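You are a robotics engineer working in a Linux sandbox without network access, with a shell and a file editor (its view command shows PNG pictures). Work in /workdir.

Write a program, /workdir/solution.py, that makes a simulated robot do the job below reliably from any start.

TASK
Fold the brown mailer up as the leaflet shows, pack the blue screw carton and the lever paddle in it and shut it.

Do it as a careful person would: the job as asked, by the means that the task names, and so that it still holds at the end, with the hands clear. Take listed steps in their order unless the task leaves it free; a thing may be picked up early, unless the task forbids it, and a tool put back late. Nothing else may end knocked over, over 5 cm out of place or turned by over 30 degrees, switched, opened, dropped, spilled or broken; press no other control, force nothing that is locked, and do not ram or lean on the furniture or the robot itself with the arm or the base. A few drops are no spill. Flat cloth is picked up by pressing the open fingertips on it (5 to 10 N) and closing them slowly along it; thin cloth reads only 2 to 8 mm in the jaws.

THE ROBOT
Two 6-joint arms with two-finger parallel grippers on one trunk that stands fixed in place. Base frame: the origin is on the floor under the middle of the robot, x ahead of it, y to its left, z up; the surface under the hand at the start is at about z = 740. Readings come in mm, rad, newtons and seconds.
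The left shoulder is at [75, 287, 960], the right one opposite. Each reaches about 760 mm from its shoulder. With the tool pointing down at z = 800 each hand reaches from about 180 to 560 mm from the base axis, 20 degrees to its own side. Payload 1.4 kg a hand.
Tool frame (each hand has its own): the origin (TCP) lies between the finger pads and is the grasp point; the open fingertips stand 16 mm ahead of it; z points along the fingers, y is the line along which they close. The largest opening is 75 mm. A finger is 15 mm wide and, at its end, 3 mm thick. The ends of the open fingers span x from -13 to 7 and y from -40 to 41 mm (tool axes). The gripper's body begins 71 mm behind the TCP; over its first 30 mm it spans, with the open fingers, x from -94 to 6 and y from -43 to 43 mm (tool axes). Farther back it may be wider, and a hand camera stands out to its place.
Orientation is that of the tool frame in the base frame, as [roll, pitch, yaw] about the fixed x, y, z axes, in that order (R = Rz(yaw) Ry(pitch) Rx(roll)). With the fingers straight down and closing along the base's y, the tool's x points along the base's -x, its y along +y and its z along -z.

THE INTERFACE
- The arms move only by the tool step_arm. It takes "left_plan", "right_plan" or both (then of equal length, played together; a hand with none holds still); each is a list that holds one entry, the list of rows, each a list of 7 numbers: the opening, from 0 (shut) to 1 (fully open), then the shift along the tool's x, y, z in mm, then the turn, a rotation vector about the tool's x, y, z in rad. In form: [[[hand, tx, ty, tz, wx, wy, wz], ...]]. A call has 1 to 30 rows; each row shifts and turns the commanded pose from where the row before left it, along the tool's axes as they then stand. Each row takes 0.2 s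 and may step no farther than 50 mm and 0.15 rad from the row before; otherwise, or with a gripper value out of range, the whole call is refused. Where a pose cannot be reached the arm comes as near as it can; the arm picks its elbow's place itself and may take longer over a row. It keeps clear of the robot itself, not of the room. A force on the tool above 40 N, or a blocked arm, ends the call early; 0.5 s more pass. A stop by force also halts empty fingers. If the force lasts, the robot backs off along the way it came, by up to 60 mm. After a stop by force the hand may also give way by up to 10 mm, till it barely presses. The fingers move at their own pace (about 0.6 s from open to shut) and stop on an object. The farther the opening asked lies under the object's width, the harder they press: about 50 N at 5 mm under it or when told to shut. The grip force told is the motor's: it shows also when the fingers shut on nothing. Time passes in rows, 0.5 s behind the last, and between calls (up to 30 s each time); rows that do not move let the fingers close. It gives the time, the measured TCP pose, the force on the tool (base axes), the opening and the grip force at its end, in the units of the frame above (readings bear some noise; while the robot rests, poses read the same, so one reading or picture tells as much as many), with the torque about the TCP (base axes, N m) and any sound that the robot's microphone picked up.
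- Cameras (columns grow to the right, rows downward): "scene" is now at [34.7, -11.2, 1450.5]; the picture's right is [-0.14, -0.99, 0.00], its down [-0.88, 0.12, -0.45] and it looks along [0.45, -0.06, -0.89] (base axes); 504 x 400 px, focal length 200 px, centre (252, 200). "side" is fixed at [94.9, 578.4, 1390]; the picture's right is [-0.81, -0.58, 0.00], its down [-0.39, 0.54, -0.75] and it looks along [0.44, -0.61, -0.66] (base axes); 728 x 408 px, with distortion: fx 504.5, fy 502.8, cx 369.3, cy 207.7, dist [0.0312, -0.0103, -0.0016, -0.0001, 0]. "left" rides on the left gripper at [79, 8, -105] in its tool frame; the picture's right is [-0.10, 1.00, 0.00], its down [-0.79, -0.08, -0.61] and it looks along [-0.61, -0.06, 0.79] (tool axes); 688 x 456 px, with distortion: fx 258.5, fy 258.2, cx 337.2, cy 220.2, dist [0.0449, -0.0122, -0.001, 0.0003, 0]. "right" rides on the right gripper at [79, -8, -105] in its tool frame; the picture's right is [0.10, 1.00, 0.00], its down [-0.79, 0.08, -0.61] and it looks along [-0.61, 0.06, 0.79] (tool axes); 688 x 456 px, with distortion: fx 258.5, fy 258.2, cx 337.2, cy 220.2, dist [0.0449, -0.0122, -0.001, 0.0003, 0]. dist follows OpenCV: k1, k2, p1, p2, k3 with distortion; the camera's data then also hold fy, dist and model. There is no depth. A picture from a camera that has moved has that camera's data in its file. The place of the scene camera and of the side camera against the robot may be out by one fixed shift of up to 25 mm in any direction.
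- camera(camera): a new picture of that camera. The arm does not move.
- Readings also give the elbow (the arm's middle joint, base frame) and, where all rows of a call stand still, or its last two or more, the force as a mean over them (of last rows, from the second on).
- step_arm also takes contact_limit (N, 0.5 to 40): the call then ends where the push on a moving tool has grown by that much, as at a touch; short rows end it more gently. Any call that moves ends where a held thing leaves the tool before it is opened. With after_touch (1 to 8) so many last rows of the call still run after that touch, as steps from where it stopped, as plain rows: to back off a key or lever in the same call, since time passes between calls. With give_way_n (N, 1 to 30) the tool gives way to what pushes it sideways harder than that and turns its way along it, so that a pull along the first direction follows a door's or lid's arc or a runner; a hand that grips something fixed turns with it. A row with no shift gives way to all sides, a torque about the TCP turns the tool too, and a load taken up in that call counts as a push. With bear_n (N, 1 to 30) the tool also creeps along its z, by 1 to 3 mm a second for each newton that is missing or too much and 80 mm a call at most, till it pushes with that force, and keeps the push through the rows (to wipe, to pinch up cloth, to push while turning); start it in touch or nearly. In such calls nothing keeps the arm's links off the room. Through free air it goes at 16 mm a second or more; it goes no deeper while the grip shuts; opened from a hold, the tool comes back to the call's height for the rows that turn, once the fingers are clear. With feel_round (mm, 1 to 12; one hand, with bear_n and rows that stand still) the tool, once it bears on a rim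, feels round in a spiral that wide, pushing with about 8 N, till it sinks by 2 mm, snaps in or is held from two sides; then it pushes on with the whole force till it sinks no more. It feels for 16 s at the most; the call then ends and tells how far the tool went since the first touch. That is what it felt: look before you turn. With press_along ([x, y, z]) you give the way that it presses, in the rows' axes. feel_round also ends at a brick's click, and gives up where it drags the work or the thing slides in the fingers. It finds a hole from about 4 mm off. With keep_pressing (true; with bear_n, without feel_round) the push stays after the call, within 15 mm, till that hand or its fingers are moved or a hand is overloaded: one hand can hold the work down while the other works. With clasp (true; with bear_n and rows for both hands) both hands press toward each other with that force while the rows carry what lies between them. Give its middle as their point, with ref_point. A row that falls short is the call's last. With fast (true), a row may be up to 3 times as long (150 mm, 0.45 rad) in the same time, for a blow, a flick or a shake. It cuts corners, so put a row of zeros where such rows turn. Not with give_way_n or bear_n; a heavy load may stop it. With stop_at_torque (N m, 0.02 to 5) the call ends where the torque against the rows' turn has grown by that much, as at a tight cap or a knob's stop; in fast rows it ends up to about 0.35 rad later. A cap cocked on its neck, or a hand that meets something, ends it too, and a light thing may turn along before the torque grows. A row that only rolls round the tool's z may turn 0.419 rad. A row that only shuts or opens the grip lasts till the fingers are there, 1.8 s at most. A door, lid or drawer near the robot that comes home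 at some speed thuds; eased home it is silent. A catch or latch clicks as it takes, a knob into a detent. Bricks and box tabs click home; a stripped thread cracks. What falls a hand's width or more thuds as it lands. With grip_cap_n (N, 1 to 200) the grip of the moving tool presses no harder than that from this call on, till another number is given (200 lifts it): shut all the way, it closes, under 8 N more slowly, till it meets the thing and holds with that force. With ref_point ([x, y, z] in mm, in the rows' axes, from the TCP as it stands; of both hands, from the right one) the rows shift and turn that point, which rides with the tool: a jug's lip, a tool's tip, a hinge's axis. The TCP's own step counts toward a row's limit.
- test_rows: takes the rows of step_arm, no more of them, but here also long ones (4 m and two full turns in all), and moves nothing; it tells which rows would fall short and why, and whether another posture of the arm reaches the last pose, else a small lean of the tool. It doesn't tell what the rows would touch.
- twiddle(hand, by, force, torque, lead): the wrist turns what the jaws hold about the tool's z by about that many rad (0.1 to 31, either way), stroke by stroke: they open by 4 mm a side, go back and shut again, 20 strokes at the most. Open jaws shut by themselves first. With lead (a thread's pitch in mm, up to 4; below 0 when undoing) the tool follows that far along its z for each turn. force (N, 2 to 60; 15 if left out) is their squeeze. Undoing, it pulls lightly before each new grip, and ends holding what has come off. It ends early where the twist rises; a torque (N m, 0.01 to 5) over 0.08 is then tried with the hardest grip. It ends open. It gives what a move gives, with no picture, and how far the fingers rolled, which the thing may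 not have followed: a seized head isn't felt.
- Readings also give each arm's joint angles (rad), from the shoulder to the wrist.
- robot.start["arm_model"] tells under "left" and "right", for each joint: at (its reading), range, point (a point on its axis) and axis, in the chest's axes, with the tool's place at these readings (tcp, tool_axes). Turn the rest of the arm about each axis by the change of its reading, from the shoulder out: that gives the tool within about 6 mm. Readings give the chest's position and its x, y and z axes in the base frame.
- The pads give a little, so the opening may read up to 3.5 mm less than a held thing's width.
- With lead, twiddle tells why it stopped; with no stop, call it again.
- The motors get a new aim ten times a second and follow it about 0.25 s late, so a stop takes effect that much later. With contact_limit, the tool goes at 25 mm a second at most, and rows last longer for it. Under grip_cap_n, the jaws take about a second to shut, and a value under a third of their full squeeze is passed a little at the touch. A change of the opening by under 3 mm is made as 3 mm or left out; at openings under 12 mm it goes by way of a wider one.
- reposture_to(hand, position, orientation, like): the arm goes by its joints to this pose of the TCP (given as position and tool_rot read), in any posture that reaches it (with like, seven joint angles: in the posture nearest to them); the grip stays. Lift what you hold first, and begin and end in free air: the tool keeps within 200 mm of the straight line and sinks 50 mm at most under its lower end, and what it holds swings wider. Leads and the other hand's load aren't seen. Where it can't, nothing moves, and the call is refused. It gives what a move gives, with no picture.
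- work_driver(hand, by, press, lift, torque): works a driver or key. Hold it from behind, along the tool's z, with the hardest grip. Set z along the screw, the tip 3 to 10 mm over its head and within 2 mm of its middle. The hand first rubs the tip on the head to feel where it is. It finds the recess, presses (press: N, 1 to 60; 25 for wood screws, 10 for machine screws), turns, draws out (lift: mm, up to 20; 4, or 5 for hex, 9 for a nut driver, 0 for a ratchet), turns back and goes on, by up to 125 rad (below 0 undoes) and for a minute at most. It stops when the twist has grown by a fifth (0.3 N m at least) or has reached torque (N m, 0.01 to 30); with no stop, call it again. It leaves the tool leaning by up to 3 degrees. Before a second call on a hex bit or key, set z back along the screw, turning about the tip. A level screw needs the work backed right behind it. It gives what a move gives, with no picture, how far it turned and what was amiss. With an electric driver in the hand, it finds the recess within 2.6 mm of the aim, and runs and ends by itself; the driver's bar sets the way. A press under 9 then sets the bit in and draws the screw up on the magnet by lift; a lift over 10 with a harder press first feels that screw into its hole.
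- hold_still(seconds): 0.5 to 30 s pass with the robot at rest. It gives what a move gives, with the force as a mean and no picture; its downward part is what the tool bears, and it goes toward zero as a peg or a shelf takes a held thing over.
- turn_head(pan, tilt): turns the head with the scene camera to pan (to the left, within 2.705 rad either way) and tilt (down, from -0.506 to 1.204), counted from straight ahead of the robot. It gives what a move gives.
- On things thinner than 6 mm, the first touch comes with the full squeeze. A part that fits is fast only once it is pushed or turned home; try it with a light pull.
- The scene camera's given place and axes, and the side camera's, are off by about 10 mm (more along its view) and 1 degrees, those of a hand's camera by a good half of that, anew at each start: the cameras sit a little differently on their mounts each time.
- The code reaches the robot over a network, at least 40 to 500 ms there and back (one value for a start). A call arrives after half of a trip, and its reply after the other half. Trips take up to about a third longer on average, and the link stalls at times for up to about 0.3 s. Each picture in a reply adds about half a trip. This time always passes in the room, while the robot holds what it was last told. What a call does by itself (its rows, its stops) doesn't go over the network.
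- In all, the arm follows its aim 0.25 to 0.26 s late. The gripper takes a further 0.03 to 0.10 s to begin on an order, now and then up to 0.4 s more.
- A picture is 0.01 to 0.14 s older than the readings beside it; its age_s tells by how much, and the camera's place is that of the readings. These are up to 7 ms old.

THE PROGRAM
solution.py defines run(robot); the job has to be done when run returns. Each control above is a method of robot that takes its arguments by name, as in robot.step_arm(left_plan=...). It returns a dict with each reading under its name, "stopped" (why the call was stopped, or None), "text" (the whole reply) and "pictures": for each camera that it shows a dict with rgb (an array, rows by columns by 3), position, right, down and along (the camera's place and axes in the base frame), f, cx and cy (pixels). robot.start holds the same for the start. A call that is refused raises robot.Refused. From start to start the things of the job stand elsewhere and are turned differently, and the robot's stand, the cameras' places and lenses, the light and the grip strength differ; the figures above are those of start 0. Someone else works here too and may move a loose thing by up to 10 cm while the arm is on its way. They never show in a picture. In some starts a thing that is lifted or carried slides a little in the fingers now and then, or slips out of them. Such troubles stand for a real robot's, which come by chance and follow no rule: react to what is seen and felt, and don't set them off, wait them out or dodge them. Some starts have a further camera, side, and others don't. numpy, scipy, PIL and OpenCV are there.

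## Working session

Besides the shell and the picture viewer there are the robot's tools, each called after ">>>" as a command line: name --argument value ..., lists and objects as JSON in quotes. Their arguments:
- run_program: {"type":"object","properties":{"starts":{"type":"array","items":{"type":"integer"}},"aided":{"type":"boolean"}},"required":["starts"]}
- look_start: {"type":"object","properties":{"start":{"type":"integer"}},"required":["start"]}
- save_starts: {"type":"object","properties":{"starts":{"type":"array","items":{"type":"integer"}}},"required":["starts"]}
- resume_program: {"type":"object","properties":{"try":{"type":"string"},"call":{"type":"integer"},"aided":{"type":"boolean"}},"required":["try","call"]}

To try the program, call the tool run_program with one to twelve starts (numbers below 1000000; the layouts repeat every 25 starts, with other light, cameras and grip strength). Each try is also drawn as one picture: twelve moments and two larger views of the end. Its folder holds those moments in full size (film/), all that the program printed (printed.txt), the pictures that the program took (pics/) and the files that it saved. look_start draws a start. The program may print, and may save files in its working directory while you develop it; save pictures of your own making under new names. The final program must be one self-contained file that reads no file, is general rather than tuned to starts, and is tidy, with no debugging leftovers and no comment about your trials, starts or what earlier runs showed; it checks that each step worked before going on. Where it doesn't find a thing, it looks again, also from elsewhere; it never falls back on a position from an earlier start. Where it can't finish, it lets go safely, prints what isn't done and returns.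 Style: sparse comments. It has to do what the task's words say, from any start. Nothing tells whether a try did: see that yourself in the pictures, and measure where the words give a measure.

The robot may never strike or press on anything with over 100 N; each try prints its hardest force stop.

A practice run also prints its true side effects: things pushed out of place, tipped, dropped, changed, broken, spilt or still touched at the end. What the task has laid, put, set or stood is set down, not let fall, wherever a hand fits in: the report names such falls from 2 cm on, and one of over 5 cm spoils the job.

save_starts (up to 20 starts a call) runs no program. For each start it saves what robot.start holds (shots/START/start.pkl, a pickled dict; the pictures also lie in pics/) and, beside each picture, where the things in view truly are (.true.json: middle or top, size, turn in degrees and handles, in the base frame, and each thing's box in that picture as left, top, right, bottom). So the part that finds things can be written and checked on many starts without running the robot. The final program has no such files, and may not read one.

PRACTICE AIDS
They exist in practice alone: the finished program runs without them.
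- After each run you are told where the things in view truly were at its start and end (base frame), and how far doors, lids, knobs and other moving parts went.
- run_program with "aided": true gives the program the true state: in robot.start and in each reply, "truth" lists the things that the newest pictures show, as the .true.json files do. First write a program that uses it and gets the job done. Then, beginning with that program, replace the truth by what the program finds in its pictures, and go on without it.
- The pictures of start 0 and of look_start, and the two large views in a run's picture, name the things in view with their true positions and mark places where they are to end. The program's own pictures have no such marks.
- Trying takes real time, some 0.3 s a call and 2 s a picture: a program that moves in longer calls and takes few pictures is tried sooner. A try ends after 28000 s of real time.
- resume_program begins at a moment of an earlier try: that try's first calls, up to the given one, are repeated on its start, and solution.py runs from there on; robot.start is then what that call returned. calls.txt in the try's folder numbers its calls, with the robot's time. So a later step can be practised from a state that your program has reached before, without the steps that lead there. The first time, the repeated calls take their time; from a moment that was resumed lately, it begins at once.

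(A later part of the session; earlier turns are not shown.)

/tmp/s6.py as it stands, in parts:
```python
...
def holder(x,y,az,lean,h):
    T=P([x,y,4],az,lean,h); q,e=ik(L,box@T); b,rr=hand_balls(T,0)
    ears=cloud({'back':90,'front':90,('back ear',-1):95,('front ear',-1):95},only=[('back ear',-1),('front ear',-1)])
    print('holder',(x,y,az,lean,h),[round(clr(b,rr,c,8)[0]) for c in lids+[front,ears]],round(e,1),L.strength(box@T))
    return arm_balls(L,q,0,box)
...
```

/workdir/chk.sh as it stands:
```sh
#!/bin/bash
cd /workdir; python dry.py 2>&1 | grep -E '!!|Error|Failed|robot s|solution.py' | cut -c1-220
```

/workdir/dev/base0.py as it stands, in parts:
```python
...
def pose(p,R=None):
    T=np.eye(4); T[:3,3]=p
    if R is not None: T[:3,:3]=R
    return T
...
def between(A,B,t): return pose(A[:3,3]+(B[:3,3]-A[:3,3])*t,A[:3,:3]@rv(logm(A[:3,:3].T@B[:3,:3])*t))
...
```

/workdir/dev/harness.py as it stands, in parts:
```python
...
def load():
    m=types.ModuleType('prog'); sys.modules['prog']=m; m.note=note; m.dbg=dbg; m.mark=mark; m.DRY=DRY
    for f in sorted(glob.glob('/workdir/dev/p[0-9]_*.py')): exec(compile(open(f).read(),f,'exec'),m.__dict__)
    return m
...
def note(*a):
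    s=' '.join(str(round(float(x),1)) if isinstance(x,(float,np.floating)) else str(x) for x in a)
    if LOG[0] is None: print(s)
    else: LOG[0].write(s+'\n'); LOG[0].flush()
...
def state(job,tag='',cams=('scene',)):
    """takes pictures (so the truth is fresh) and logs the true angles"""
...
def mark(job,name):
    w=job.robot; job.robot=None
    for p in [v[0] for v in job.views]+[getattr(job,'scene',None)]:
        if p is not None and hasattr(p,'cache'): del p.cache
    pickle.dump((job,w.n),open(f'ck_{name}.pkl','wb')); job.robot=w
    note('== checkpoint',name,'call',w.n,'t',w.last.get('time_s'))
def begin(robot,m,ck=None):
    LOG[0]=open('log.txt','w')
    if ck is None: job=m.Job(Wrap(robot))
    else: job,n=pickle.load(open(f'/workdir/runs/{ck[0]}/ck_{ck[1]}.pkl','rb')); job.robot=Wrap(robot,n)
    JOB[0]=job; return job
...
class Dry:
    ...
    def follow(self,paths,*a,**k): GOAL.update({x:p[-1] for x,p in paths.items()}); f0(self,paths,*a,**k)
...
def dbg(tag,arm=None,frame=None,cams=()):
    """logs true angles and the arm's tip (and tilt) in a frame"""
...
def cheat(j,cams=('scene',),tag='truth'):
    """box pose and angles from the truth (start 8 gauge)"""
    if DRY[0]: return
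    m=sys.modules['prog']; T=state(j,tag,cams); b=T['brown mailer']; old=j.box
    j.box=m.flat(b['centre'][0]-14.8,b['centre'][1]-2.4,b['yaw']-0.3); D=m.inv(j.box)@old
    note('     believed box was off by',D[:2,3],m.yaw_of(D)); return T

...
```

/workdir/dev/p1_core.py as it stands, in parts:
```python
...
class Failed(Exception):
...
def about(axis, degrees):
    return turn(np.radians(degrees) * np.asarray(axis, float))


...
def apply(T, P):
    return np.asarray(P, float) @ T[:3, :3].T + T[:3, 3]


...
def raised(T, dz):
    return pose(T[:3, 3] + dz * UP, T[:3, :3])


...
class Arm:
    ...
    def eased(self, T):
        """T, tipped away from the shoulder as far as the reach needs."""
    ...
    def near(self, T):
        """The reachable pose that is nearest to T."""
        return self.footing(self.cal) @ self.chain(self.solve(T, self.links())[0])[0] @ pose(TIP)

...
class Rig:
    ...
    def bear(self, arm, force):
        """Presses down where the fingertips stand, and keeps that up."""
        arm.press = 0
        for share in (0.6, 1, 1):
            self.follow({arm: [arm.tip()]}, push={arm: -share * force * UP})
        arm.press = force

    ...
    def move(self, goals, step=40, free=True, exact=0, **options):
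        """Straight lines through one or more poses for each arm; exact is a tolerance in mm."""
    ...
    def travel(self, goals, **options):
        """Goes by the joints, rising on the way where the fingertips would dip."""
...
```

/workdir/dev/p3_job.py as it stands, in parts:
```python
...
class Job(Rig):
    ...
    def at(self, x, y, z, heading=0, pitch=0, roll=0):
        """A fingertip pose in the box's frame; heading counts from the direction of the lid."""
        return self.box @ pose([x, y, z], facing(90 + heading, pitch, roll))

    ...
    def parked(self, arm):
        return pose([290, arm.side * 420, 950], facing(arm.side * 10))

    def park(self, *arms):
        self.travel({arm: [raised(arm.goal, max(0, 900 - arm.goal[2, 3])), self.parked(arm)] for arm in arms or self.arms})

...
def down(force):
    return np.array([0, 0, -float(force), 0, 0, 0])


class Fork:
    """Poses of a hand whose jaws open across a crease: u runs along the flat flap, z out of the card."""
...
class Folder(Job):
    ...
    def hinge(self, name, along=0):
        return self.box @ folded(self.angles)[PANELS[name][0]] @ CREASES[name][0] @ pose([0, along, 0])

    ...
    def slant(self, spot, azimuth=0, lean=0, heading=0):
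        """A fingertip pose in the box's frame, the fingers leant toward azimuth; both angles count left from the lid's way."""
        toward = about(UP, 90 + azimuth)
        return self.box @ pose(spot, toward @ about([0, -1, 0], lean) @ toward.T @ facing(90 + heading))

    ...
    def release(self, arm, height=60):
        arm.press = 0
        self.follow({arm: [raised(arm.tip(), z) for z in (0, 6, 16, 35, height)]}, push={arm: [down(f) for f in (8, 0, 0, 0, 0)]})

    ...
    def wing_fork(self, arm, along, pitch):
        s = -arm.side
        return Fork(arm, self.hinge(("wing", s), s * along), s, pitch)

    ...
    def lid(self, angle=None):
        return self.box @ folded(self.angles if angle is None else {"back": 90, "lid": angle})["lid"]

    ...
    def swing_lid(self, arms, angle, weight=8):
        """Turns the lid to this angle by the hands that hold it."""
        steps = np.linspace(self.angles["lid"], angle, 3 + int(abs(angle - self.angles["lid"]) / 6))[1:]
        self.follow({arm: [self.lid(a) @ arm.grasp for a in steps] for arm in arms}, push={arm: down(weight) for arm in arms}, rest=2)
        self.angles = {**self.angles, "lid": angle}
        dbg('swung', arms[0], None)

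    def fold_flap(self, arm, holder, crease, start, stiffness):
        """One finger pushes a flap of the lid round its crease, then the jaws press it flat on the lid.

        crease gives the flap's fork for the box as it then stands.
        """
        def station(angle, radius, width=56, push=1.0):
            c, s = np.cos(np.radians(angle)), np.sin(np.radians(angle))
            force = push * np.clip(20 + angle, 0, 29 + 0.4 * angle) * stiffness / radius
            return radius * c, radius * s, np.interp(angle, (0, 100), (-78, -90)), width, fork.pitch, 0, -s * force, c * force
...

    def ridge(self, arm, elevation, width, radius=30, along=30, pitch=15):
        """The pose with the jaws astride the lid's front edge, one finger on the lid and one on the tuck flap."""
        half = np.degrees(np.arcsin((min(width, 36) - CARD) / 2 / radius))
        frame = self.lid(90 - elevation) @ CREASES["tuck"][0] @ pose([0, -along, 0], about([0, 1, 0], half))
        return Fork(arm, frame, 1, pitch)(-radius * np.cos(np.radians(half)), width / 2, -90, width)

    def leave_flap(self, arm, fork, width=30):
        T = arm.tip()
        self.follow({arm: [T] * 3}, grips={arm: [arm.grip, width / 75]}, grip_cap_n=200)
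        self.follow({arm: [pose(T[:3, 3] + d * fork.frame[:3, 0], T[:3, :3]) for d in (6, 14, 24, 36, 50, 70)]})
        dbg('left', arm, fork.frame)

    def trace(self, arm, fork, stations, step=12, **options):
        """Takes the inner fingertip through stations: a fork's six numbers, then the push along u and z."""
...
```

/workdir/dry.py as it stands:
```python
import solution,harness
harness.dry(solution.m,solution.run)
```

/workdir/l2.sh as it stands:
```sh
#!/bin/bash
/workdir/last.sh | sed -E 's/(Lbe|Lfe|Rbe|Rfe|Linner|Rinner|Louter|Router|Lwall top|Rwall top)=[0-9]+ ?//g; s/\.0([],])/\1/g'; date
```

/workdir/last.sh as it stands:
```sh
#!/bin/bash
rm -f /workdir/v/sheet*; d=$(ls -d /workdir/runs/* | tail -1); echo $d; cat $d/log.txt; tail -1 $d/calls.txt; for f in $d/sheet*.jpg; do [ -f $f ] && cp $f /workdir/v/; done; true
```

```bash
cd /workdir; python - <<'E'
s=open('dev/p3_job.py').read()
a=s.index("    def ridge"); b=s.index("    def leave_flap")
s=s[:a]+'''    def ridge(self, arm, elevation, width):
        """The pose with the jaws astride the lid's front edge, one finger on the lid and one on the tuck flap."""
        half = np.interp(width, (33, 56), (23, 38))
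        frame = self.lid(90 - elevation) @ CREASES["tuck"][0] @ pose([0, -30, 0], about([0, 1, 0], half - 6))
        return Fork(arm, frame, 1, 15)(-35, width / 2 - 3.5, -90, width)

    def shut_lid(self, arm, holder):
        """Leads the tuck flap in behind the front wall and presses the lid home."""
        T = self.ridge(arm, 46, 75)
        self.travel({arm: [arm.near(arm.goal @ pose([0, 0, -30])), arm.eased(self.slant([150, 0, 200], 70, 45, 90)), T @ pose([0, 0, -65])]},
                    grips={arm: [1]}, grip_cap_n=200)
        self.move({arm: T}, step=15, exact=2)
        dbg('astride', arm, None)
        widths = (64, 54, 46, 39, 33)
        self.follow({arm: [self.ridge(arm, 46, w) for w in widths]}, grips={arm: [w / 75 for w in widths]}, rest=2)
        dbg('ridge', arm, None)
        self.leave_flap(holder, self.wing_fork(holder, -16, -17), 24)
        self.travel({holder: [holder.near(holder.goal @ pose([0, 0, -30])), self.parked(holder)]})
        dbg('holder gone', arm, None)
        self.follow({arm: [self.ridge(arm, e, 33) for e in np.linspace(43, 21, 8)]})
        dbg('entered', arm, None)
        T = arm.tip()
        finger = pose([0, np.sign(T[:3, 1] @ self.box[:3, 1]), 0])
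        spot = apply(T, finger[:3, 3] * 16.5)
        upright = pose(R=self.at(0, 0, 0, 90, 15, -6)[:3, :3])

        def on_finger(spot, width, share=1):
            R = between(T, upright, share)[:3, :3]
            return pose(spot - R @ finger[:3, 3] * width / 2, R)

        steps = ((36, 0.2), (40, 0.4), (46, 0.6), (54, 0.8), (64, 1), (70, 1))
        self.follow({arm: [on_finger(spot, w, share) for w, share in steps]}, grips={arm: [w / 75 for w, _ in steps]}, push={arm: down(1)})
        dbg('opened', arm, None)
        home = apply(self.box, [apply(inv(self.box), spot)[0], -18, 70])
        self.follow({arm: [on_finger(spot + (home - spot) * t, 70) for t in (0.2, 0.4, 0.6, 0.8, 1)]}, push={arm: [down(f) for f in (2, 3, 4, 5, 6)]})
        dbg('down', arm, None)
        for force in (10, 18):
            T = raised(arm.tip(), -2)
            self.follow({arm: [T]}, push={arm: np.r_[-force * UP, np.cross(T[:3, :3] @ finger[:3, 3] * 35, -force * UP)]}, rest=2)
            dbg('press', arm, None)
        self.release(arm, 70)

'''+s[b:]
s=s.replace('''    def leave_flap(self, arm, fork, width=30):
''','''    def leave_flap(self, arm, fork, width=30):
        arm.press = 0
''')
open('dev/p3_job.py','w').write(s)
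E
cat > solution.py <<'E'
import sys; sys.path.insert(0,'/workdir/dev')
from harness import *
m=load(); globals().update({k:v for k,v in m.__dict__.items() if k[0]!='_'})
@guard
def run(robot):
    j=begin(robot,m,('071_start8','left')); L,R=j.left,j.right
    j.swing_lid([L,R],42)
    j.leave_flap(R,j.wing_fork(R,-16,-17),24); cheat(j)
    for e,w in((46,75),(46,33),(21,33)): T=inv(j.box)@j.ridge(R,e,w); note(T[:3,3],T[:3,1],T[:3,2])
    T=inv(j.box)@j.at(0,0,0,90,15,-6); note(T[:3,3],T[:3,1],T[:3,2])
    j.shut_lid(R,L); j.park(R); state(j,'end')
E
python dry.py
```

```text
[ 30.   -9.  111.8] [-0.  -1.  -0.2] [-0.3  0.2 -0.9]
[ 30.   -0.7 115.7] [-0.  -0.9 -0.5] [-0.3  0.4 -0.9]
[ 30.  -16.2  86.9] [-0.  -0.6 -0.8] [-0.3  0.8 -0.6]
[0. 0. 0.] [-0.  -1.  -0.1] [-0.3  0.1 -1. ]
== checkpoint end call 440 t None
real s 0.8 {}
 robot s 39.0
```

```bash
cd /workdir; sed -i 's/about(\[0, 1, 0\], half - 6))/about([0, 1, 0], half + 6))/' dev/p3_job.py; python dry.py
```

```text
[ 30.  -16.2 110.3] [-0. -1. -0.] [-0.3  0.  -1. ]
[ 30.   -7.3 112.4] [-0.  -1.  -0.3] [-0.3  0.3 -0.9]
[ 30.  -20.7  81.2] [-0.  -0.8 -0.6] [-0.3  0.6 -0.7]
[0. 0. 0.] [-0.  -1.  -0.1] [-0.3  0.1 -1. ]
== checkpoint end call 440 t None
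real s 0.7 {}
 robot s 39.2
```

>>> resume_program --try "071_start8" --call 440 --aided true

```text
start 8: the program ran to its end; ended at 853 s after 20 calls; force stops 0; side effects: none; picture: runs/073_start8/film.png
truly, at the start (base frame, mm): brown mailer middle [426.0, -13.0, 741.0], turned -79.0 degrees; blue screw carton middle [332.0, 430.0, 750.0], turned -137.0 degrees; brown mailer inside top [430.0, -12.0, 743.0], turned -79.0 degrees; lever paddle middle [528.0, -310.0, 748.0], turned -148.0 degrees; brown mailer left inner wall middle [388.0, 180.0, 741.0], turned to 0.0 degrees (shut 90.0, open 0.0); brown mailer right front ear middle [361.0, -143.0, 741.0], turned to -0.0 degrees (shut 90.0, open 0.0); brown mailer left wall top middle [395.0, 146.0, 741.0], turned to 0.0 degrees (shut 90.0, open 0.0); brown mailer left outer wall middle [402.0, 111.0, 741.0], turned to -0.0 degrees (shut 90.0, open 0.0); brown mailer front wall middle [339.0, -30.0, 741.0], turned to 0.0 degrees (shut 90.0, open 0.0); brown mailer left front ear middle [318.0, 83.0, 741.0], turned to -0.0 degrees (shut 90.0, open 0.0); brown mailer right outer wall middle [450.0, -137.0, 741.0], turned to -0.0 degrees (shut 90.0, open 0.0); brown mailer right wall top middle [456.0, -172.0, 741.0], turned to 0.0 degrees (shut 90.0, open 0.0); brown mailer left back ear middle [490.0, 116.0, 741.0], turned to 0.0 degrees (shut 90.0, open 0.0); brown mailer right inner wall middle [463.0, -207.0, 741.0], turned to 0.0 degrees (shut 90.0, open 0.0); brown mailer right back ear middle [534.0, -109.0, 741.0], turned to 0.0 degrees (shut 90.0, open 0.0); brown mailer back wall middle [513.0, 4.0, 741.0], turned to -0.0 degrees (shut 90.0, open 0.0)
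truly, at the end (base frame, mm): brown mailer middle [410.0, 11.0, 741.0], turned -84.0 degrees; blue screw carton middle [407.0, 48.0, 753.0], turned -174.0 degrees; brown mailer inside top [414.0, 11.0, 743.0], turned -84.0 degrees; lever paddle middle [410.0, -28.0, 751.0], turned -174.0 degrees; brown mailer left wall top middle [401.0, 100.0, 807.0], turned to 82.5 degrees (shut 90.0, open 0.0); brown mailer left lid wing middle [400.0, 86.0, 822.0], turned to 103.2 degrees (shut 90.0, open 0.0); brown mailer left front ear middle [370.0, 97.0, 772.0], turned to 89.5 degrees (shut 90.0, open 0.0); brown mailer left outer wall middle [401.0, 104.0, 774.0], turned to 89.6 degrees (shut 90.0, open 0.0); brown mailer right wall top middle [419.0, -79.0, 807.0], turned to 80.8 degrees (shut 90.0, open 0.0); brown mailer left inner wall middle [401.0, 97.0, 775.0], turned to 96.8 degrees (shut 90.0, open 0.0); brown mailer right lid wing middle [415.0, -66.0, 822.0], turned to 103.1 degrees (shut 90.0, open 0.0); brown mailer right front ear middle [388.0, -82.0, 772.0], turned to 89.5 degrees (shut 90.0, open 0.0); brown mailer left back ear middle [432.0, 103.0, 772.0], turned to 89.5 degrees (shut 90.0, open 0.0); brown mailer right outer wall middle [419.0, -82.0, 774.0], turned to 89.7 degrees (shut 90.0, open 0.0); brown mailer right inner wall middle [418.0, -75.0, 776.0], turned to 98.5 degrees (shut 90.0, open 0.0); brown mailer right back ear middle [449.0, -76.0, 772.0], turned to 89.5 degrees (shut 90.0, open 0.0)
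truly, parts that move: brown mailer left inner wall turns from 90 (shut) to 0 (open) degrees: 0 at the start, 0 to 125.7 on the way, 96.8 at the end; brown mailer right front ear turns from 90 (shut) to 0 (open) degrees: -0 at the start, -60.5 to 152.8 on the way, 89.5 at the end; brown mailer left wall top turns from 90 (shut) to 0 (open) degrees: 0 at the start, -0.2 to 83.4 on the way, 82.5 at the end; brown mailer left outer wall turns from 90 (shut) to 0 (open) degrees: -0 at the start, -0.3 to 90.4 on the way, 89.6 at the end; brown mailer front wall turns from 90 (shut) to 0 (open) degrees: 0 at the start, 0 to 157.7 on the way, 91 at the end; brown mailer left front ear turns from 90 (shut) to 0 (open) degrees: -0 at the start, -67.2 to 148.9 on the way, 89.5 at the end; brown mailer right outer wall turns from 90 (shut) to 0 (open) degrees: -0 at the start, -0.1 to 90.5 on the way, 89.7 at the end; brown mailer right wall top turns from 90 (shut) to 0 (open) degrees: 0 at the start, -0.8 to 83.9 on the way, 80.8 at the end
```

```bash
cd /workdir; ./l2.sh
```

```text
/workdir/runs/073_start8
#441 swung | box [401, 7, 742] -85.0 0 | Lwing=172 lid=43 Rwing=172 
     tip [-55.6  18.1  98.3] goal [-56.5  23.6  94.9] rot err [ 1.2 -0.3 -1. ] F [  2.1  -2.8 -15.9] open 6.0 grip 28.0
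#443 left | box [403, 6, 741] -83.0 0 | Lwing=172 lid=44 Rwing=103 
     tip [39.2 -5.9  5.7] goal [39.6 -4.9  8.2] rot err [ 0.8 -0.2 -0.3] F [ 14.1  10.4 -12.8] open 24.1 grip 0.1
#444 truth | box [403, 6, 741] -83.0 0 | Lwing=172 lid=44 Rwing=103 
     believed box was off by [-1.1 -0.9] -3.0
[ 30.  -16.2 110.3] [-0. -1. -0.] [-0.3  0.  -1. ]
[ 30.   -7.3 112.4] [-0.  -1.  -0.3] [-0.3  0.3 -0.9]
[ 30.  -20.7  81.2] [-0.  -0.8 -0.6] [-0.3  0.6 -0.7]
[0. 0. 0.] [-0.  -1.  -0.1] [-0.3  0.1 -1. ]
#448 astride | box [404, 5, 741] -83.0 0 | back=91 front=90 Lwing=172 lid=45 Rwing=103 tuck flap=97
     tip [ 29.5 -16.8 109.3] goal [ 30.  -16.2 110.3] rot err [-0.3 -0.2  0.1] F [ 14.8 -20.9  -0.5] open 75.0 grip 0.0
#449 ridge | box [406, 5, 741] -82.0 0 | back=91 front=90 Lwing=172 lid=46 Rwing=103 tuck flap=115
     tip [ 30.6 -14.  119.5] goal [ 30.   -7.3 112.4] rot err [-1.1  0.3 -0.1] F [  7.7 -11.7  -4.2] open 32.9 grip 1.0
#451 left | box [414, 9, 741] -81.0 0 | front=90 Lwing=106 lid=44 Rwing=103 tuck flap=115
     tip [44.   0.8 12. ] goal [42.9  3.3  6.4] rot err [ 0.5  0.  -0.1] F [ 10.1 -13.5 -10. ] open 23.6 grip 0.1
#452 holder gone | box [414, 9, 741] -81.0 0 | back=91 front=90 Lwing=106 lid=44 Rwing=103 tuck flap=115
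     tip [ 27.1  -3.3 122.8] goal [ 30.   -7.3 112.4] rot err [ 1.6  1.  -0.6] F [ 6.7 -9.8 -2. ] open 32.7 grip 0.9
#453 entered | box [419, 10, 741] -81.0 0 | back=91 front=90 Lwing=104 lid=70 Rwing=103 tuck flap=115
     tip [ 27.9 -16.9  85.5] goal [ 30.  -20.7  81.2] rot err [ 0.9  0.5 -0.1] F [ 1.5 -2.8 -6.6] open 32.8 grip 0.9
#454 opened | box [414, 12, 741] -83.0 0 | back=91 front=90 Lwing=103 lid=55 Rwing=103 tuck flap=99
     tip [ 16.3 -23.3 100.2] goal [ 28.  -39.3  92.6] rot err [4.1 2.7 0.2] F [ 6.2 -7.8  2.3] open 70.3 grip 0.4
#455 down | box [411, 10, 741] -84.0 0 | back=91 front=91 Lwing=103 lid=83 Rwing=103 tuck flap=72
     tip [ 19.4 -39.2  68.4] goal [ 28.  -52.8  66.3] rot err [2.6 1.9 0.6] F [ 1.3 -5.5 -9. ] open 70.3 grip 1.7
#456 press | box [411, 10, 741] -84.0 0 | back=91 front=91 Lwing=103 lid=85 Rwing=103 tuck flap=66
     tip [ 18.8 -40.6  65.2] goal [ 19.4 -39.2  66.4] rot err [-0.1  0.1  0.1] F [  0.1  -1.  -14.1] open 70.3 grip 0.4
#457 press | box [411, 10, 741] -84.0 0 | back=91 front=91 Lwing=103 lid=86 Rwing=103 tuck flap=54
     tip [ 20.1 -44.6  59.9] goal [ 18.8 -40.6  63.2] rot err [-1.  -0.2  0. ] F [  1.1  -1.9 -21.8] open 70.4 grip 1.4
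#460 end | box [410, 11, 741] -84.0 0 | Lwing=103 Rwing=103 
== checkpoint end call 460 t 852.9
real s 63.5 {'step_arm': array([18., 61., 47.]), 'camera': array([2., 1., 0.])}
460 853.2 s camera
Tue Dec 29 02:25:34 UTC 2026
```

```bash
cd /workdir; python - <<'E'
s=open('dev/p3_job.py').read()
a=s.index("        widths = (64, 54, 46, 39, 33)"); b=s.index("        for force in (10, 18):")
s=s[:a]+'''        widths = (64, 54, 46, 39, 33)
        path = [self.ridge(arm, 46, w) for w in widths]
        self.follow({arm: path}, grips={arm: [w / 75 for w in widths]}, push={arm: [k * T[:3, 2] for k, T in enumerate(path, 1)]}, rest=2)
        dbg('ridge', arm, None)
        self.follow({arm: [arm.tip()]}, push={arm: 2.5 * path[-1][:3, 2]})
        self.leave_flap(holder, self.wing_fork(holder, -16, -17), 24)
        self.travel({holder: [holder.near(holder.goal @ pose([0, 0, -30])), self.parked(holder)]})
        dbg('holder gone', arm, None)
        shift = (arm.tip()[:3, 3] - path[-1][:3, 3]) * [1, 1, 0]
        self.box = pose(shift) @ self.box
        self.follow({arm: [self.ridge(arm, e, 33) for e in np.linspace(43, 17, 9)]}, push={arm: down(2.5)})
        dbg('entered', arm, None)
        T = arm.tip()
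        finger = np.array([0, np.sign(T[:3, 1] @ self.box[:3, 1]), 0])
        spot, upright = apply(T, finger * 16.5), self.at(0, 0, 0, 90, 15, -6)

        def on_finger(rows):
            path, pushes = [], []
            for place, width, share, weight in rows:
                R = between(T, upright, share)[:3, :3]
                force = -weight * (UP + 0.3 * (place[2] > TABLE + 72) * self.box[:3, 1])
                path.append(pose(place - R @ finger * width / 2, R))
                pushes.append(np.r_[force, np.cross(R @ finger * width / 2, force)])
            self.follow({arm: path}, push={arm: pushes}, grips={arm: [row[1] / 75 for row in rows]})
            dbg(f'on finger {np.round(apply(inv(self.box), apply(arm.tip(), finger * arm.opening / 2)))} {np.round(apply(inv(self.box), place))}', arm, None)

        on_finger([(spot, w, share, 4.5) for w, share in ((33, 0.12), (36, 0.27), (39, 0.42), (43, 0.56))])
        on_finger([(spot, w, share, 5) for w, share in ((48, 0.7), (55, 0.85), (63, 1), (70, 1))])
        home = spot - 4 * self.box[:3, 1] + (TABLE + 70 - spot[2]) * UP
        on_finger([(spot + (home - spot) * t, 70, 1, 5 + 3 * t) for t in (0.25, 0.5, 0.75, 1)])
'''+s[b:]
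s=s.replace("np.cross(T[:3, :3] @ finger[:3, 3] * 35, -force * UP)","np.cross(T[:3, :3] @ finger * 35, -force * UP)")
open('dev/p3_job.py','w').write(s)
E
sed -i '/note(T\[:3,3\]/d' solution.py; ./chk.sh
```

```text
 robot s 41.800000000000004
```

>>> resume_program --try "071_start8" --call 440 --aided true

```text
start 8: the program ran to its end; ended at 858 s after 23 calls; force stops 0; side effects: none; picture: runs/074_start8/film.png
truly, at the start (base frame, mm): brown mailer middle [426.0, -13.0, 741.0], turned -79.0 degrees; blue screw carton middle [332.0, 430.0, 750.0], turned -137.0 degrees; brown mailer inside top [430.0, -12.0, 743.0], turned -79.0 degrees; lever paddle middle [528.0, -310.0, 748.0], turned -148.0 degrees; brown mailer left inner wall middle [388.0, 180.0, 741.0], turned to 0.0 degrees (shut 90.0, open 0.0); brown mailer right front ear middle [361.0, -143.0, 741.0], turned to -0.0 degrees (shut 90.0, open 0.0); brown mailer left wall top middle [395.0, 146.0, 741.0], turned to 0.0 degrees (shut 90.0, open 0.0); brown mailer left outer wall middle [402.0, 111.0, 741.0], turned to -0.0 degrees (shut 90.0, open 0.0); brown mailer front wall middle [339.0, -30.0, 741.0], turned to 0.0 degrees (shut 90.0, open 0.0); brown mailer left front ear middle [318.0, 83.0, 741.0], turned to -0.0 degrees (shut 90.0, open 0.0); brown mailer right outer wall middle [450.0, -137.0, 741.0], turned to -0.0 degrees (shut 90.0, open 0.0); brown mailer right wall top middle [456.0, -172.0, 741.0], turned to 0.0 degrees (shut 90.0, open 0.0); brown mailer left back ear middle [490.0, 116.0, 741.0], turned to 0.0 degrees (shut 90.0, open 0.0); brown mailer right inner wall middle [463.0, -207.0, 741.0], turned to 0.0 degrees (shut 90.0, open 0.0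); brown mailer right back ear middle [534.0, -109.0, 741.0], turned to 0.0 degrees (shut 90.0, open 0.0); brown mailer back wall middle [513.0, 4.0, 741.0], turned to -0.0 degrees (shut 90.0, open 0.0)
truly, at the end (base frame, mm): brown mailer middle [388.0, -6.0, 741.0], turned -90.0 degrees; blue screw carton middle [389.0, 31.0, 753.0], turned 180.0 degrees; brown mailer inside top [392.0, -6.0, 743.0], turned -90.0 degrees; lever paddle middle [386.0, -42.0, 751.0], turned -180.0 degrees; brown mailer right wall top middle [388.0, -96.0, 807.0], turned to 80.8 degrees (shut 90.0, open 0.0); brown mailer right lid wing middle [384.0, -82.0, 809.0], turned to 103.1 degrees (shut 90.0, open 0.0); brown mailer right outer wall middle [388.0, -99.0, 774.0], turned to 89.6 degrees (shut 90.0, open 0.0); brown mailer left wall top middle [387.0, 85.0, 807.0], turned to 82.5 degrees (shut 90.0, open 0.0); brown mailer right inner wall middle [388.0, -92.0, 776.0], turned to 98.5 degrees (shut 90.0, open 0.0); brown mailer left lid wing middle [383.0, 71.0, 809.0], turned to 103.1 degrees (shut 90.0, open 0.0); brown mailer left outer wall middle [387.0, 88.0, 774.0], turned to 89.6 degrees (shut 90.0, open 0.0); brown mailer tuck flap middle [339.0, -6.0, 825.0], turned to 105.2 degrees (shut 90.0, open 0.0); brown mailer lid middle [393.0, -6.0, 830.0], turned to 63.5 degrees (shut 90.0, open 0.0)
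truly, parts that move: brown mailer left inner wall turns from 90 (shut) to 0 (open) degrees: 0 at the start, 0 to 96.8 on the way, 96.8 at the end; brown mailer right front ear turns from 90 (shut) to 0 (open) degrees: -0 at the start, -0 to -0 on the way, -0 at the end; brown mailer left wall top turns from 90 (shut) to 0 (open) degrees: 0 at the start, 0 to 82.5 on the way, 82.5 at the end; brown mailer left outer wall turns from 90 (shut) to 0 (open) degrees: -0 at the start, -0 to 89.6 on the way, 89.6 at the end; brown mailer front wall turns from 90 (shut) to 0 (open) degrees: 0 at the start, 0 to 89.9 on the way, 89.3 at the end; brown mailer left front ear turns from 90 (shut) to 0 (open) degrees: -0 at the start, -0 to 89.5 on the way, 89.5 at the end; brown mailer right outer wall turns from 90 (shut) to 0 (open) degrees: -0 at the start, -0 to 89.6 on the way, 89.6 at the end; brown mailer right wall top turns from 90 (shut) to 0 (open) degrees: 0 at the start, 0 to 80.9 on the way, 80.8 at the end
```

```bash
cd /workdir; ./l2.sh
```

```text
/workdir/runs/074_start8
#441 swung | box [401, 7, 741] -85.0 0 | back=91 Lwing=172 lid=43 Rwing=172 tuck flap=97
     tip [-55.8  18.4  98.2] goal [-56.5  23.6  94.9] rot err [ 1.2 -0.3 -0.9] F [  2.   -2.8 -15.9] open 6.0 grip 28.5
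#443 left | box [404, 6, 741] -83.0 0 | back=91 Lwing=172 lid=45 Rwing=103 tuck flap=97
     tip [39.5 -5.9  3.6] goal [39.3 -4.9  7.4] rot err [ 1.1 -0.3 -0.3] F [ 14.7  10.3 -13.5] open 24.1 grip 0.1
#444 truth | box [404, 6, 741] -83.0 0 | back=91 front=90 Lwing=172 lid=45 Rwing=103 tuck flap=97
     believed box was off by [-1.2 -1.9] -3.0
#449 astride | box [404, 6, 741] -83.0 0 | back=91 front=90 Lwing=172 lid=45 Rwing=103 tuck flap=97
     tip [ 28.8 -13.8 109.1] goal [ 30.  -16.2 110.3] rot err [ 0.3  0.  -0.2] F [ 14.  -20.2  -0.6] open 75.0 grip 0.1
#450 ridge | box [405, 5, 742] -82.0 0 | back=91 front=90 Lwing=172 lid=48 Rwing=103 tuck flap=115
     tip [ 28.5 -16.3 118.5] goal [ 30.   -7.3 112.4] rot err [-1.3  0.7  0. ] F [ 4.7 -7.4 -7. ] open 31.5 grip 3.5
#453 left | box [409, 7, 741] -83.0 0 | back=91 front=90 Lwing=104 lid=47 Rwing=103 tuck flap=115
     tip [47.2  1.9  9.9] goal [43.7  3.3  8. ] rot err [ 0.3 -0.1 -0.2] F [  4.9 -13.3  -3.8] open 24.0 grip 0.0
#454 holder gone | box [409, 7, 741] -83.0 0 | back=91 front=90 Lwing=104 lid=47 Rwing=103 tuck flap=115
     tip [ 28.1 -13.7 118.6] goal [ 28.5 -16.3 118.5] rot err [ 0.5  0.4 -0.2] F [-0.5 -0.7 -3.4] open 31.8 grip 2.9
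#455 entered | box [411, 6, 741] -83.0 0 | back=91 front=90 Lwing=103 lid=76 Rwing=103 tuck flap=115
     tip [ 31.2 -23.6  75.2] goal [ 30.  -21.6  75.7] rot err [-0.5 -0.2  0. ] F [  0.   -0.8 -10.6] open 31.4 grip 0.2
#456 on finger [ 27. -12.  83.] [ 31. -12.  87.] | box [405, 5, 742] -85.0 0 | back=91 front=89 Lwing=103 lid=76 Rwing=103 tuck flap=101
     tip [ 26.8 -32.   75. ] goal [ 31.2 -31.5  78.3] rot err [-0.2  1.1 -0.1] F [-6.8  8.  -0.3] open 43.5 grip 0.1
#457 on finger [ 28. -17.  79.] [ 31. -12.  87.] | box [394, 1, 741] -89.0 0 | back=91 front=89 Lwing=103 lid=79 Rwing=103 tuck flap=99
     tip [ 27.9 -52.3  75.8] goal [ 31.2 -46.5  82.9] rot err [-1.   0.6  0.4] F [  8.1 -10.1   2. ] open 70.1 grip 0.3
#458 on finger [ 35. -26.  63.] [ 31. -16.  70.] | box [388, -6, 741] -90.0 0 | back=91 front=89 Lwing=103 lid=92 Rwing=103 tuck flap=96
     tip [ 35.5 -60.7  61. ] goal [ 31.2 -50.5  66.3] rot err [-2.3 -1.4  0.4] F [  4.   -5.9 -12.4] open 69.8 grip 0.1
#459 press | box [388, -6, 741] -90.0 0 | back=91 front=89 Lwing=103 lid=92 Rwing=103 tuck flap=96
     tip [ 34.  -61.6  60.4] goal [ 35.5 -60.7  59. ] rot err [0.  0.2 0.1] F [  0.9  -1.2 -15.7] open 69.8 grip 0.2
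#460 press | box [388, -6, 741] -90.0 0 | back=91 front=89 Lwing=103 lid=92 Rwing=103 tuck flap=96
     tip [ 34.  -66.6  57.2] goal [ 34.  -61.6  58.4] rot err [-0.8 -0.1  0.2] F [  0.6   0.5 -22.6] open 70.0 grip 0.8
#463 end | box [388, -6, 741] -90.0 0 | Lwing=103 lid=64 Rwing=103 tuck flap=105
== checkpoint end call 463 t 857.1
real s 68.5 {'step_arm': array([21., 67., 51.]), 'camera': array([2., 1., 0.])}
463 857.4 s camera
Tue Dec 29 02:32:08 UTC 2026
```

```bash
cd /workdir
python - <<'E'
s=open('dev/p3_job.py').read()
a=s.index("    def fold_flap"); b=s.index("        T = arm.tip()\n        finger = np.array")
s=s[:a]+'''    def fold_flap(self, arm, crease, start, end, stiffness):
        """One finger pushes a flap of the lid round its crease, while the other passes behind the lid."""
        def station(angle, radius, width=56, push=1.0):
            c, s = np.cos(np.radians(angle)), np.sin(np.radians(angle))
            force = push * np.clip(20 + angle, 0, 29 + 0.4 * angle) * stiffness / radius
            return radius * c, radius * s, np.interp(angle, (0, 100), (-78, -90)), width, crease.pitch, 0, -s * force, c * force

        angle, radius, push = start - 26, 47, 1.0
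        first = station(angle, radius, push=0)
        outside = crease(first[0] + 34, *first[1:4])
        self.travel({arm: [arm.near(outside @ pose([0, 0, -30])), outside]}, grips={arm: [56 / 75]}, grip_cap_n=200)
        self.move({arm: crease(*first[:4])}, step=18, exact=2.5)
        for _ in range(8):
            goal = min(angle + 34, end)
            self.trace(arm, crease, [station(angle, radius, push=push), station(goal, np.interp(goal, (0, 120), (46, 36)), push=push)], step=9)
            u, _, z = apply(inv(crease.frame), arm.tip()[:3, 3]) + [0, 0, 28]
            before, angle, radius = angle, np.degrees(np.arctan2(z, u)), np.hypot(u, z)
            dbg(f'arc {angle:.0f} {radius:.0f} {push:.1f}', arm, crease.frame)
            push += 0.4 * (angle < before + 16)
            if angle > end - 12:
                return station(angle, radius)
        raise Failed("a flap of the lid does not fold")

    def fold_tuck(self, arm):
        crease = Fork(arm, self.hinge("tuck", -25), 1, 20)
        self.fold_flap(arm, crease, 22, 118, 2.5)
        self.leave_flap(arm, crease, 56)

    def fold_wing(self, arm):
        """Folds this hand's wing well in and keeps it between the jaws, against the lid."""
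        crease = self.wing_fork(arm, -18, -17)
        last = self.fold_flap(arm, crease, 0, 118, 1.7)
        self.trace(arm, crease, [last, (-21, 28, -90, 31, -17, 0, -1.5, -1), (-25, 18, -90, 20, -17, 0, -1, 0)], step=8, rest=2)
        dbg('wing in', arm, crease.frame)
        arm.grasp = inv(self.lid()) @ arm.goal

    def ridge(self, arm, elevation):
        return Fork(arm, self.lid(90 - elevation) @ CREASES["tuck"][0] @ pose([0, -30, 0]), 1, 15)

    def shut_lid(self, arm, holder):
        """Leads the tuck flap in behind the front wall and presses the lid home."""
        crease = self.ridge(arm, 47)
        T = crease(*RIDGE[0][:6])
        self.travel({arm: [arm.near(arm.goal @ pose([0, 0, -30])), arm.eased(self.slant([150, 0, 200], 70, 45, 90)), arm.near(T @ pose([0, 0, -35]))]},
                    grips={arm: [RIDGE[0][3] / 75]}, grip_cap_n=200)
        self.move({arm: T}, step=15, exact=2)
        dbg('astride', arm, crease.frame)
        self.trace(arm, crease, RIDGE[:3], step=8)
        dbg('ridge', arm, crease.frame)
        self.trace(arm, crease, RIDGE[2:], step=8, rest=2)
        dbg('ridge', arm, crease.frame)
        T = arm.goal
        self.follow({arm: [arm.tip()]}, push={arm: 2.5 * T[:3, 2]})
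        self.leave_flap(holder, self.wing_fork(holder, -18, -17), 23)
        self.travel({holder: [holder.near(holder.goal @ pose([0, 0, -30])), self.parked(holder)]})
        dbg('holder gone', arm, None)
        self.box = pose((arm.tip()[:3, 3] - T[:3, 3]) * [1, 1, 0]) @ self.box
        self.follow({arm: [self.ridge(arm, e)(*RIDGE[-1][:6]) for e in np.linspace(44, 18, 9)]}, push={arm: down(2.5)})
        dbg('entered', arm, None)
'''+s[b:]
s=s.replace("spot, upright = apply(T, finger * 16.5)","spot, upright = apply(T, finger * arm.opening / 2)")
s=s.replace("((33, 0.12), (36, 0.27), (39, 0.42), (43, 0.56))","((38, 0.12), (41, 0.27), (44, 0.42), (47, 0.56))").replace("((48, 0.7), (55, 0.85), (63, 1), (70, 1))","((52, 0.7), (58, 0.85), (64, 1), (70, 1))")
s=s.replace("[(spot, w, share, 4.5)","[(spot, w, share, 3.5)").replace("[(spot, w, share, 5)","[(spot, w, share, 3.5)")
s+='''
# The same for the front fingertip round the tuck flap's crease, with the other fingertip ending on the lid.
RIDGE = [(32, 33, -136, 60, 15, 0, 0, 0), (16, 42, -136, 64, 15, 0, -1, 0.5), (1, 42, -134, 61, 15, 0, -3, 0),
         (-12, 38, -129, 50, 15, 0, -4.5, -0.5), (-22, 31, -123, 38, 15, 0, -4.5, 0.5)]
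'''
open('dev/p3_job.py','w').write(s)
E
cat > solution.py <<'E'
import sys; sys.path.insert(0,'/workdir/dev')
from harness import *
m=load(); globals().update({k:v for k,v in m.__dict__.items() if k[0]!='_'})
@guard
def run(robot):
    j=begin(robot,m,('067_start8','held')); L,R=j.left,j.right
    L.grasp=inv(j.lid())@L.tip()
    j.fold_tuck(R); j.move({R:R.eased(j.slant([170,20,200],80,45,90))})
    j.swing_lid([L],0); j.bear(L,14); cheat(j)
    j.fold_wing(R)
    j.follow({R:[R.goal]},push={R:down(5)}); cheat(j)
    mark(j,'right')
    j.leave_flap(L,j.wing_fork(L,-28,-20)); cheat(j)
    j.fold_wing(L); cheat(j)
    mark(j,'left')
    j.swing_lid([L,R],43,2)
    j.leave_flap(R,j.wing_fork(R,-18,-17),23); cheat(j)
    mark(j,'trapped')
    j.shut_lid(R,L); j.park(R); state(j,'end')
E
./chk.sh
```

```text
 robot s 98.2
```

```bash
cd /workdir; ls; cat solution.py; wc -l dev/*.py; ls runs | tail -5; nproc
```

```text
chk.sh
dev
dry.py
geo.py
l2.sh
last.sh
pics
runs
shots
solution.py
start0
summ.py
v
import sys; sys.path.insert(0,'/workdir/dev')
from harness import *
m=load(); globals().update({k:v for k,v in m.__dict__.items() if k[0]!='_'})
@guard
def run(robot):
    j=begin(robot,m,('067_start8','held')); L,R=j.left,j.right
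    L.grasp=inv(j.lid())@L.tip()
    j.fold_tuck(R); j.move({R:R.eased(j.slant([170,20,200],80,45,90))})
    j.swing_lid([L],0); j.bear(L,14); cheat(j)
    j.fold_wing(R)
    j.follow({R:[R.goal]},push={R:down(5)}); cheat(j)
    mark(j,'right')
    j.leave_flap(L,j.wing_fork(L,-28,-20)); cheat(j)
    j.fold_wing(L); cheat(j)
    mark(j,'left')
    j.swing_lid([L,R],43,2)
    j.leave_flap(R,j.wing_fork(R,-18,-17),23); cheat(j)
    mark(j,'trapped')
    j.shut_lid(R,L); j.park(R); state(j,'end')
    14 dev/an1.py
    15 dev/an10.py
     9 dev/an2.py
    16 dev/an3.py
    28 dev/an4.py
    21 dev/an5.py
    11 dev/an6.py
    23 dev/an7.py
     9 dev/an8.py
    27 dev/an9.py
    76 dev/base0.py
    16 dev/cam0.py
    42 dev/coll.py
    14 dev/coll0.py
    41 dev/coll1.py
    14 dev/coll2.py
    27 dev/expA.py
    55 dev/fit0.py
   123 dev/harness.py
   416 dev/p1_core.py
   217 dev/p2_see.py
   558 dev/p3_job.py
    38 dev/plan.py
    14 dev/reach.py
    17 dev/reach2.py
    19 dev/reach3.py
    28 dev/reach4.py
    16 dev/reach5.py
    16 dev/t1.py
  1920 total
070_start8
071_start8
072_start8
073_start8
074_start8
2
```

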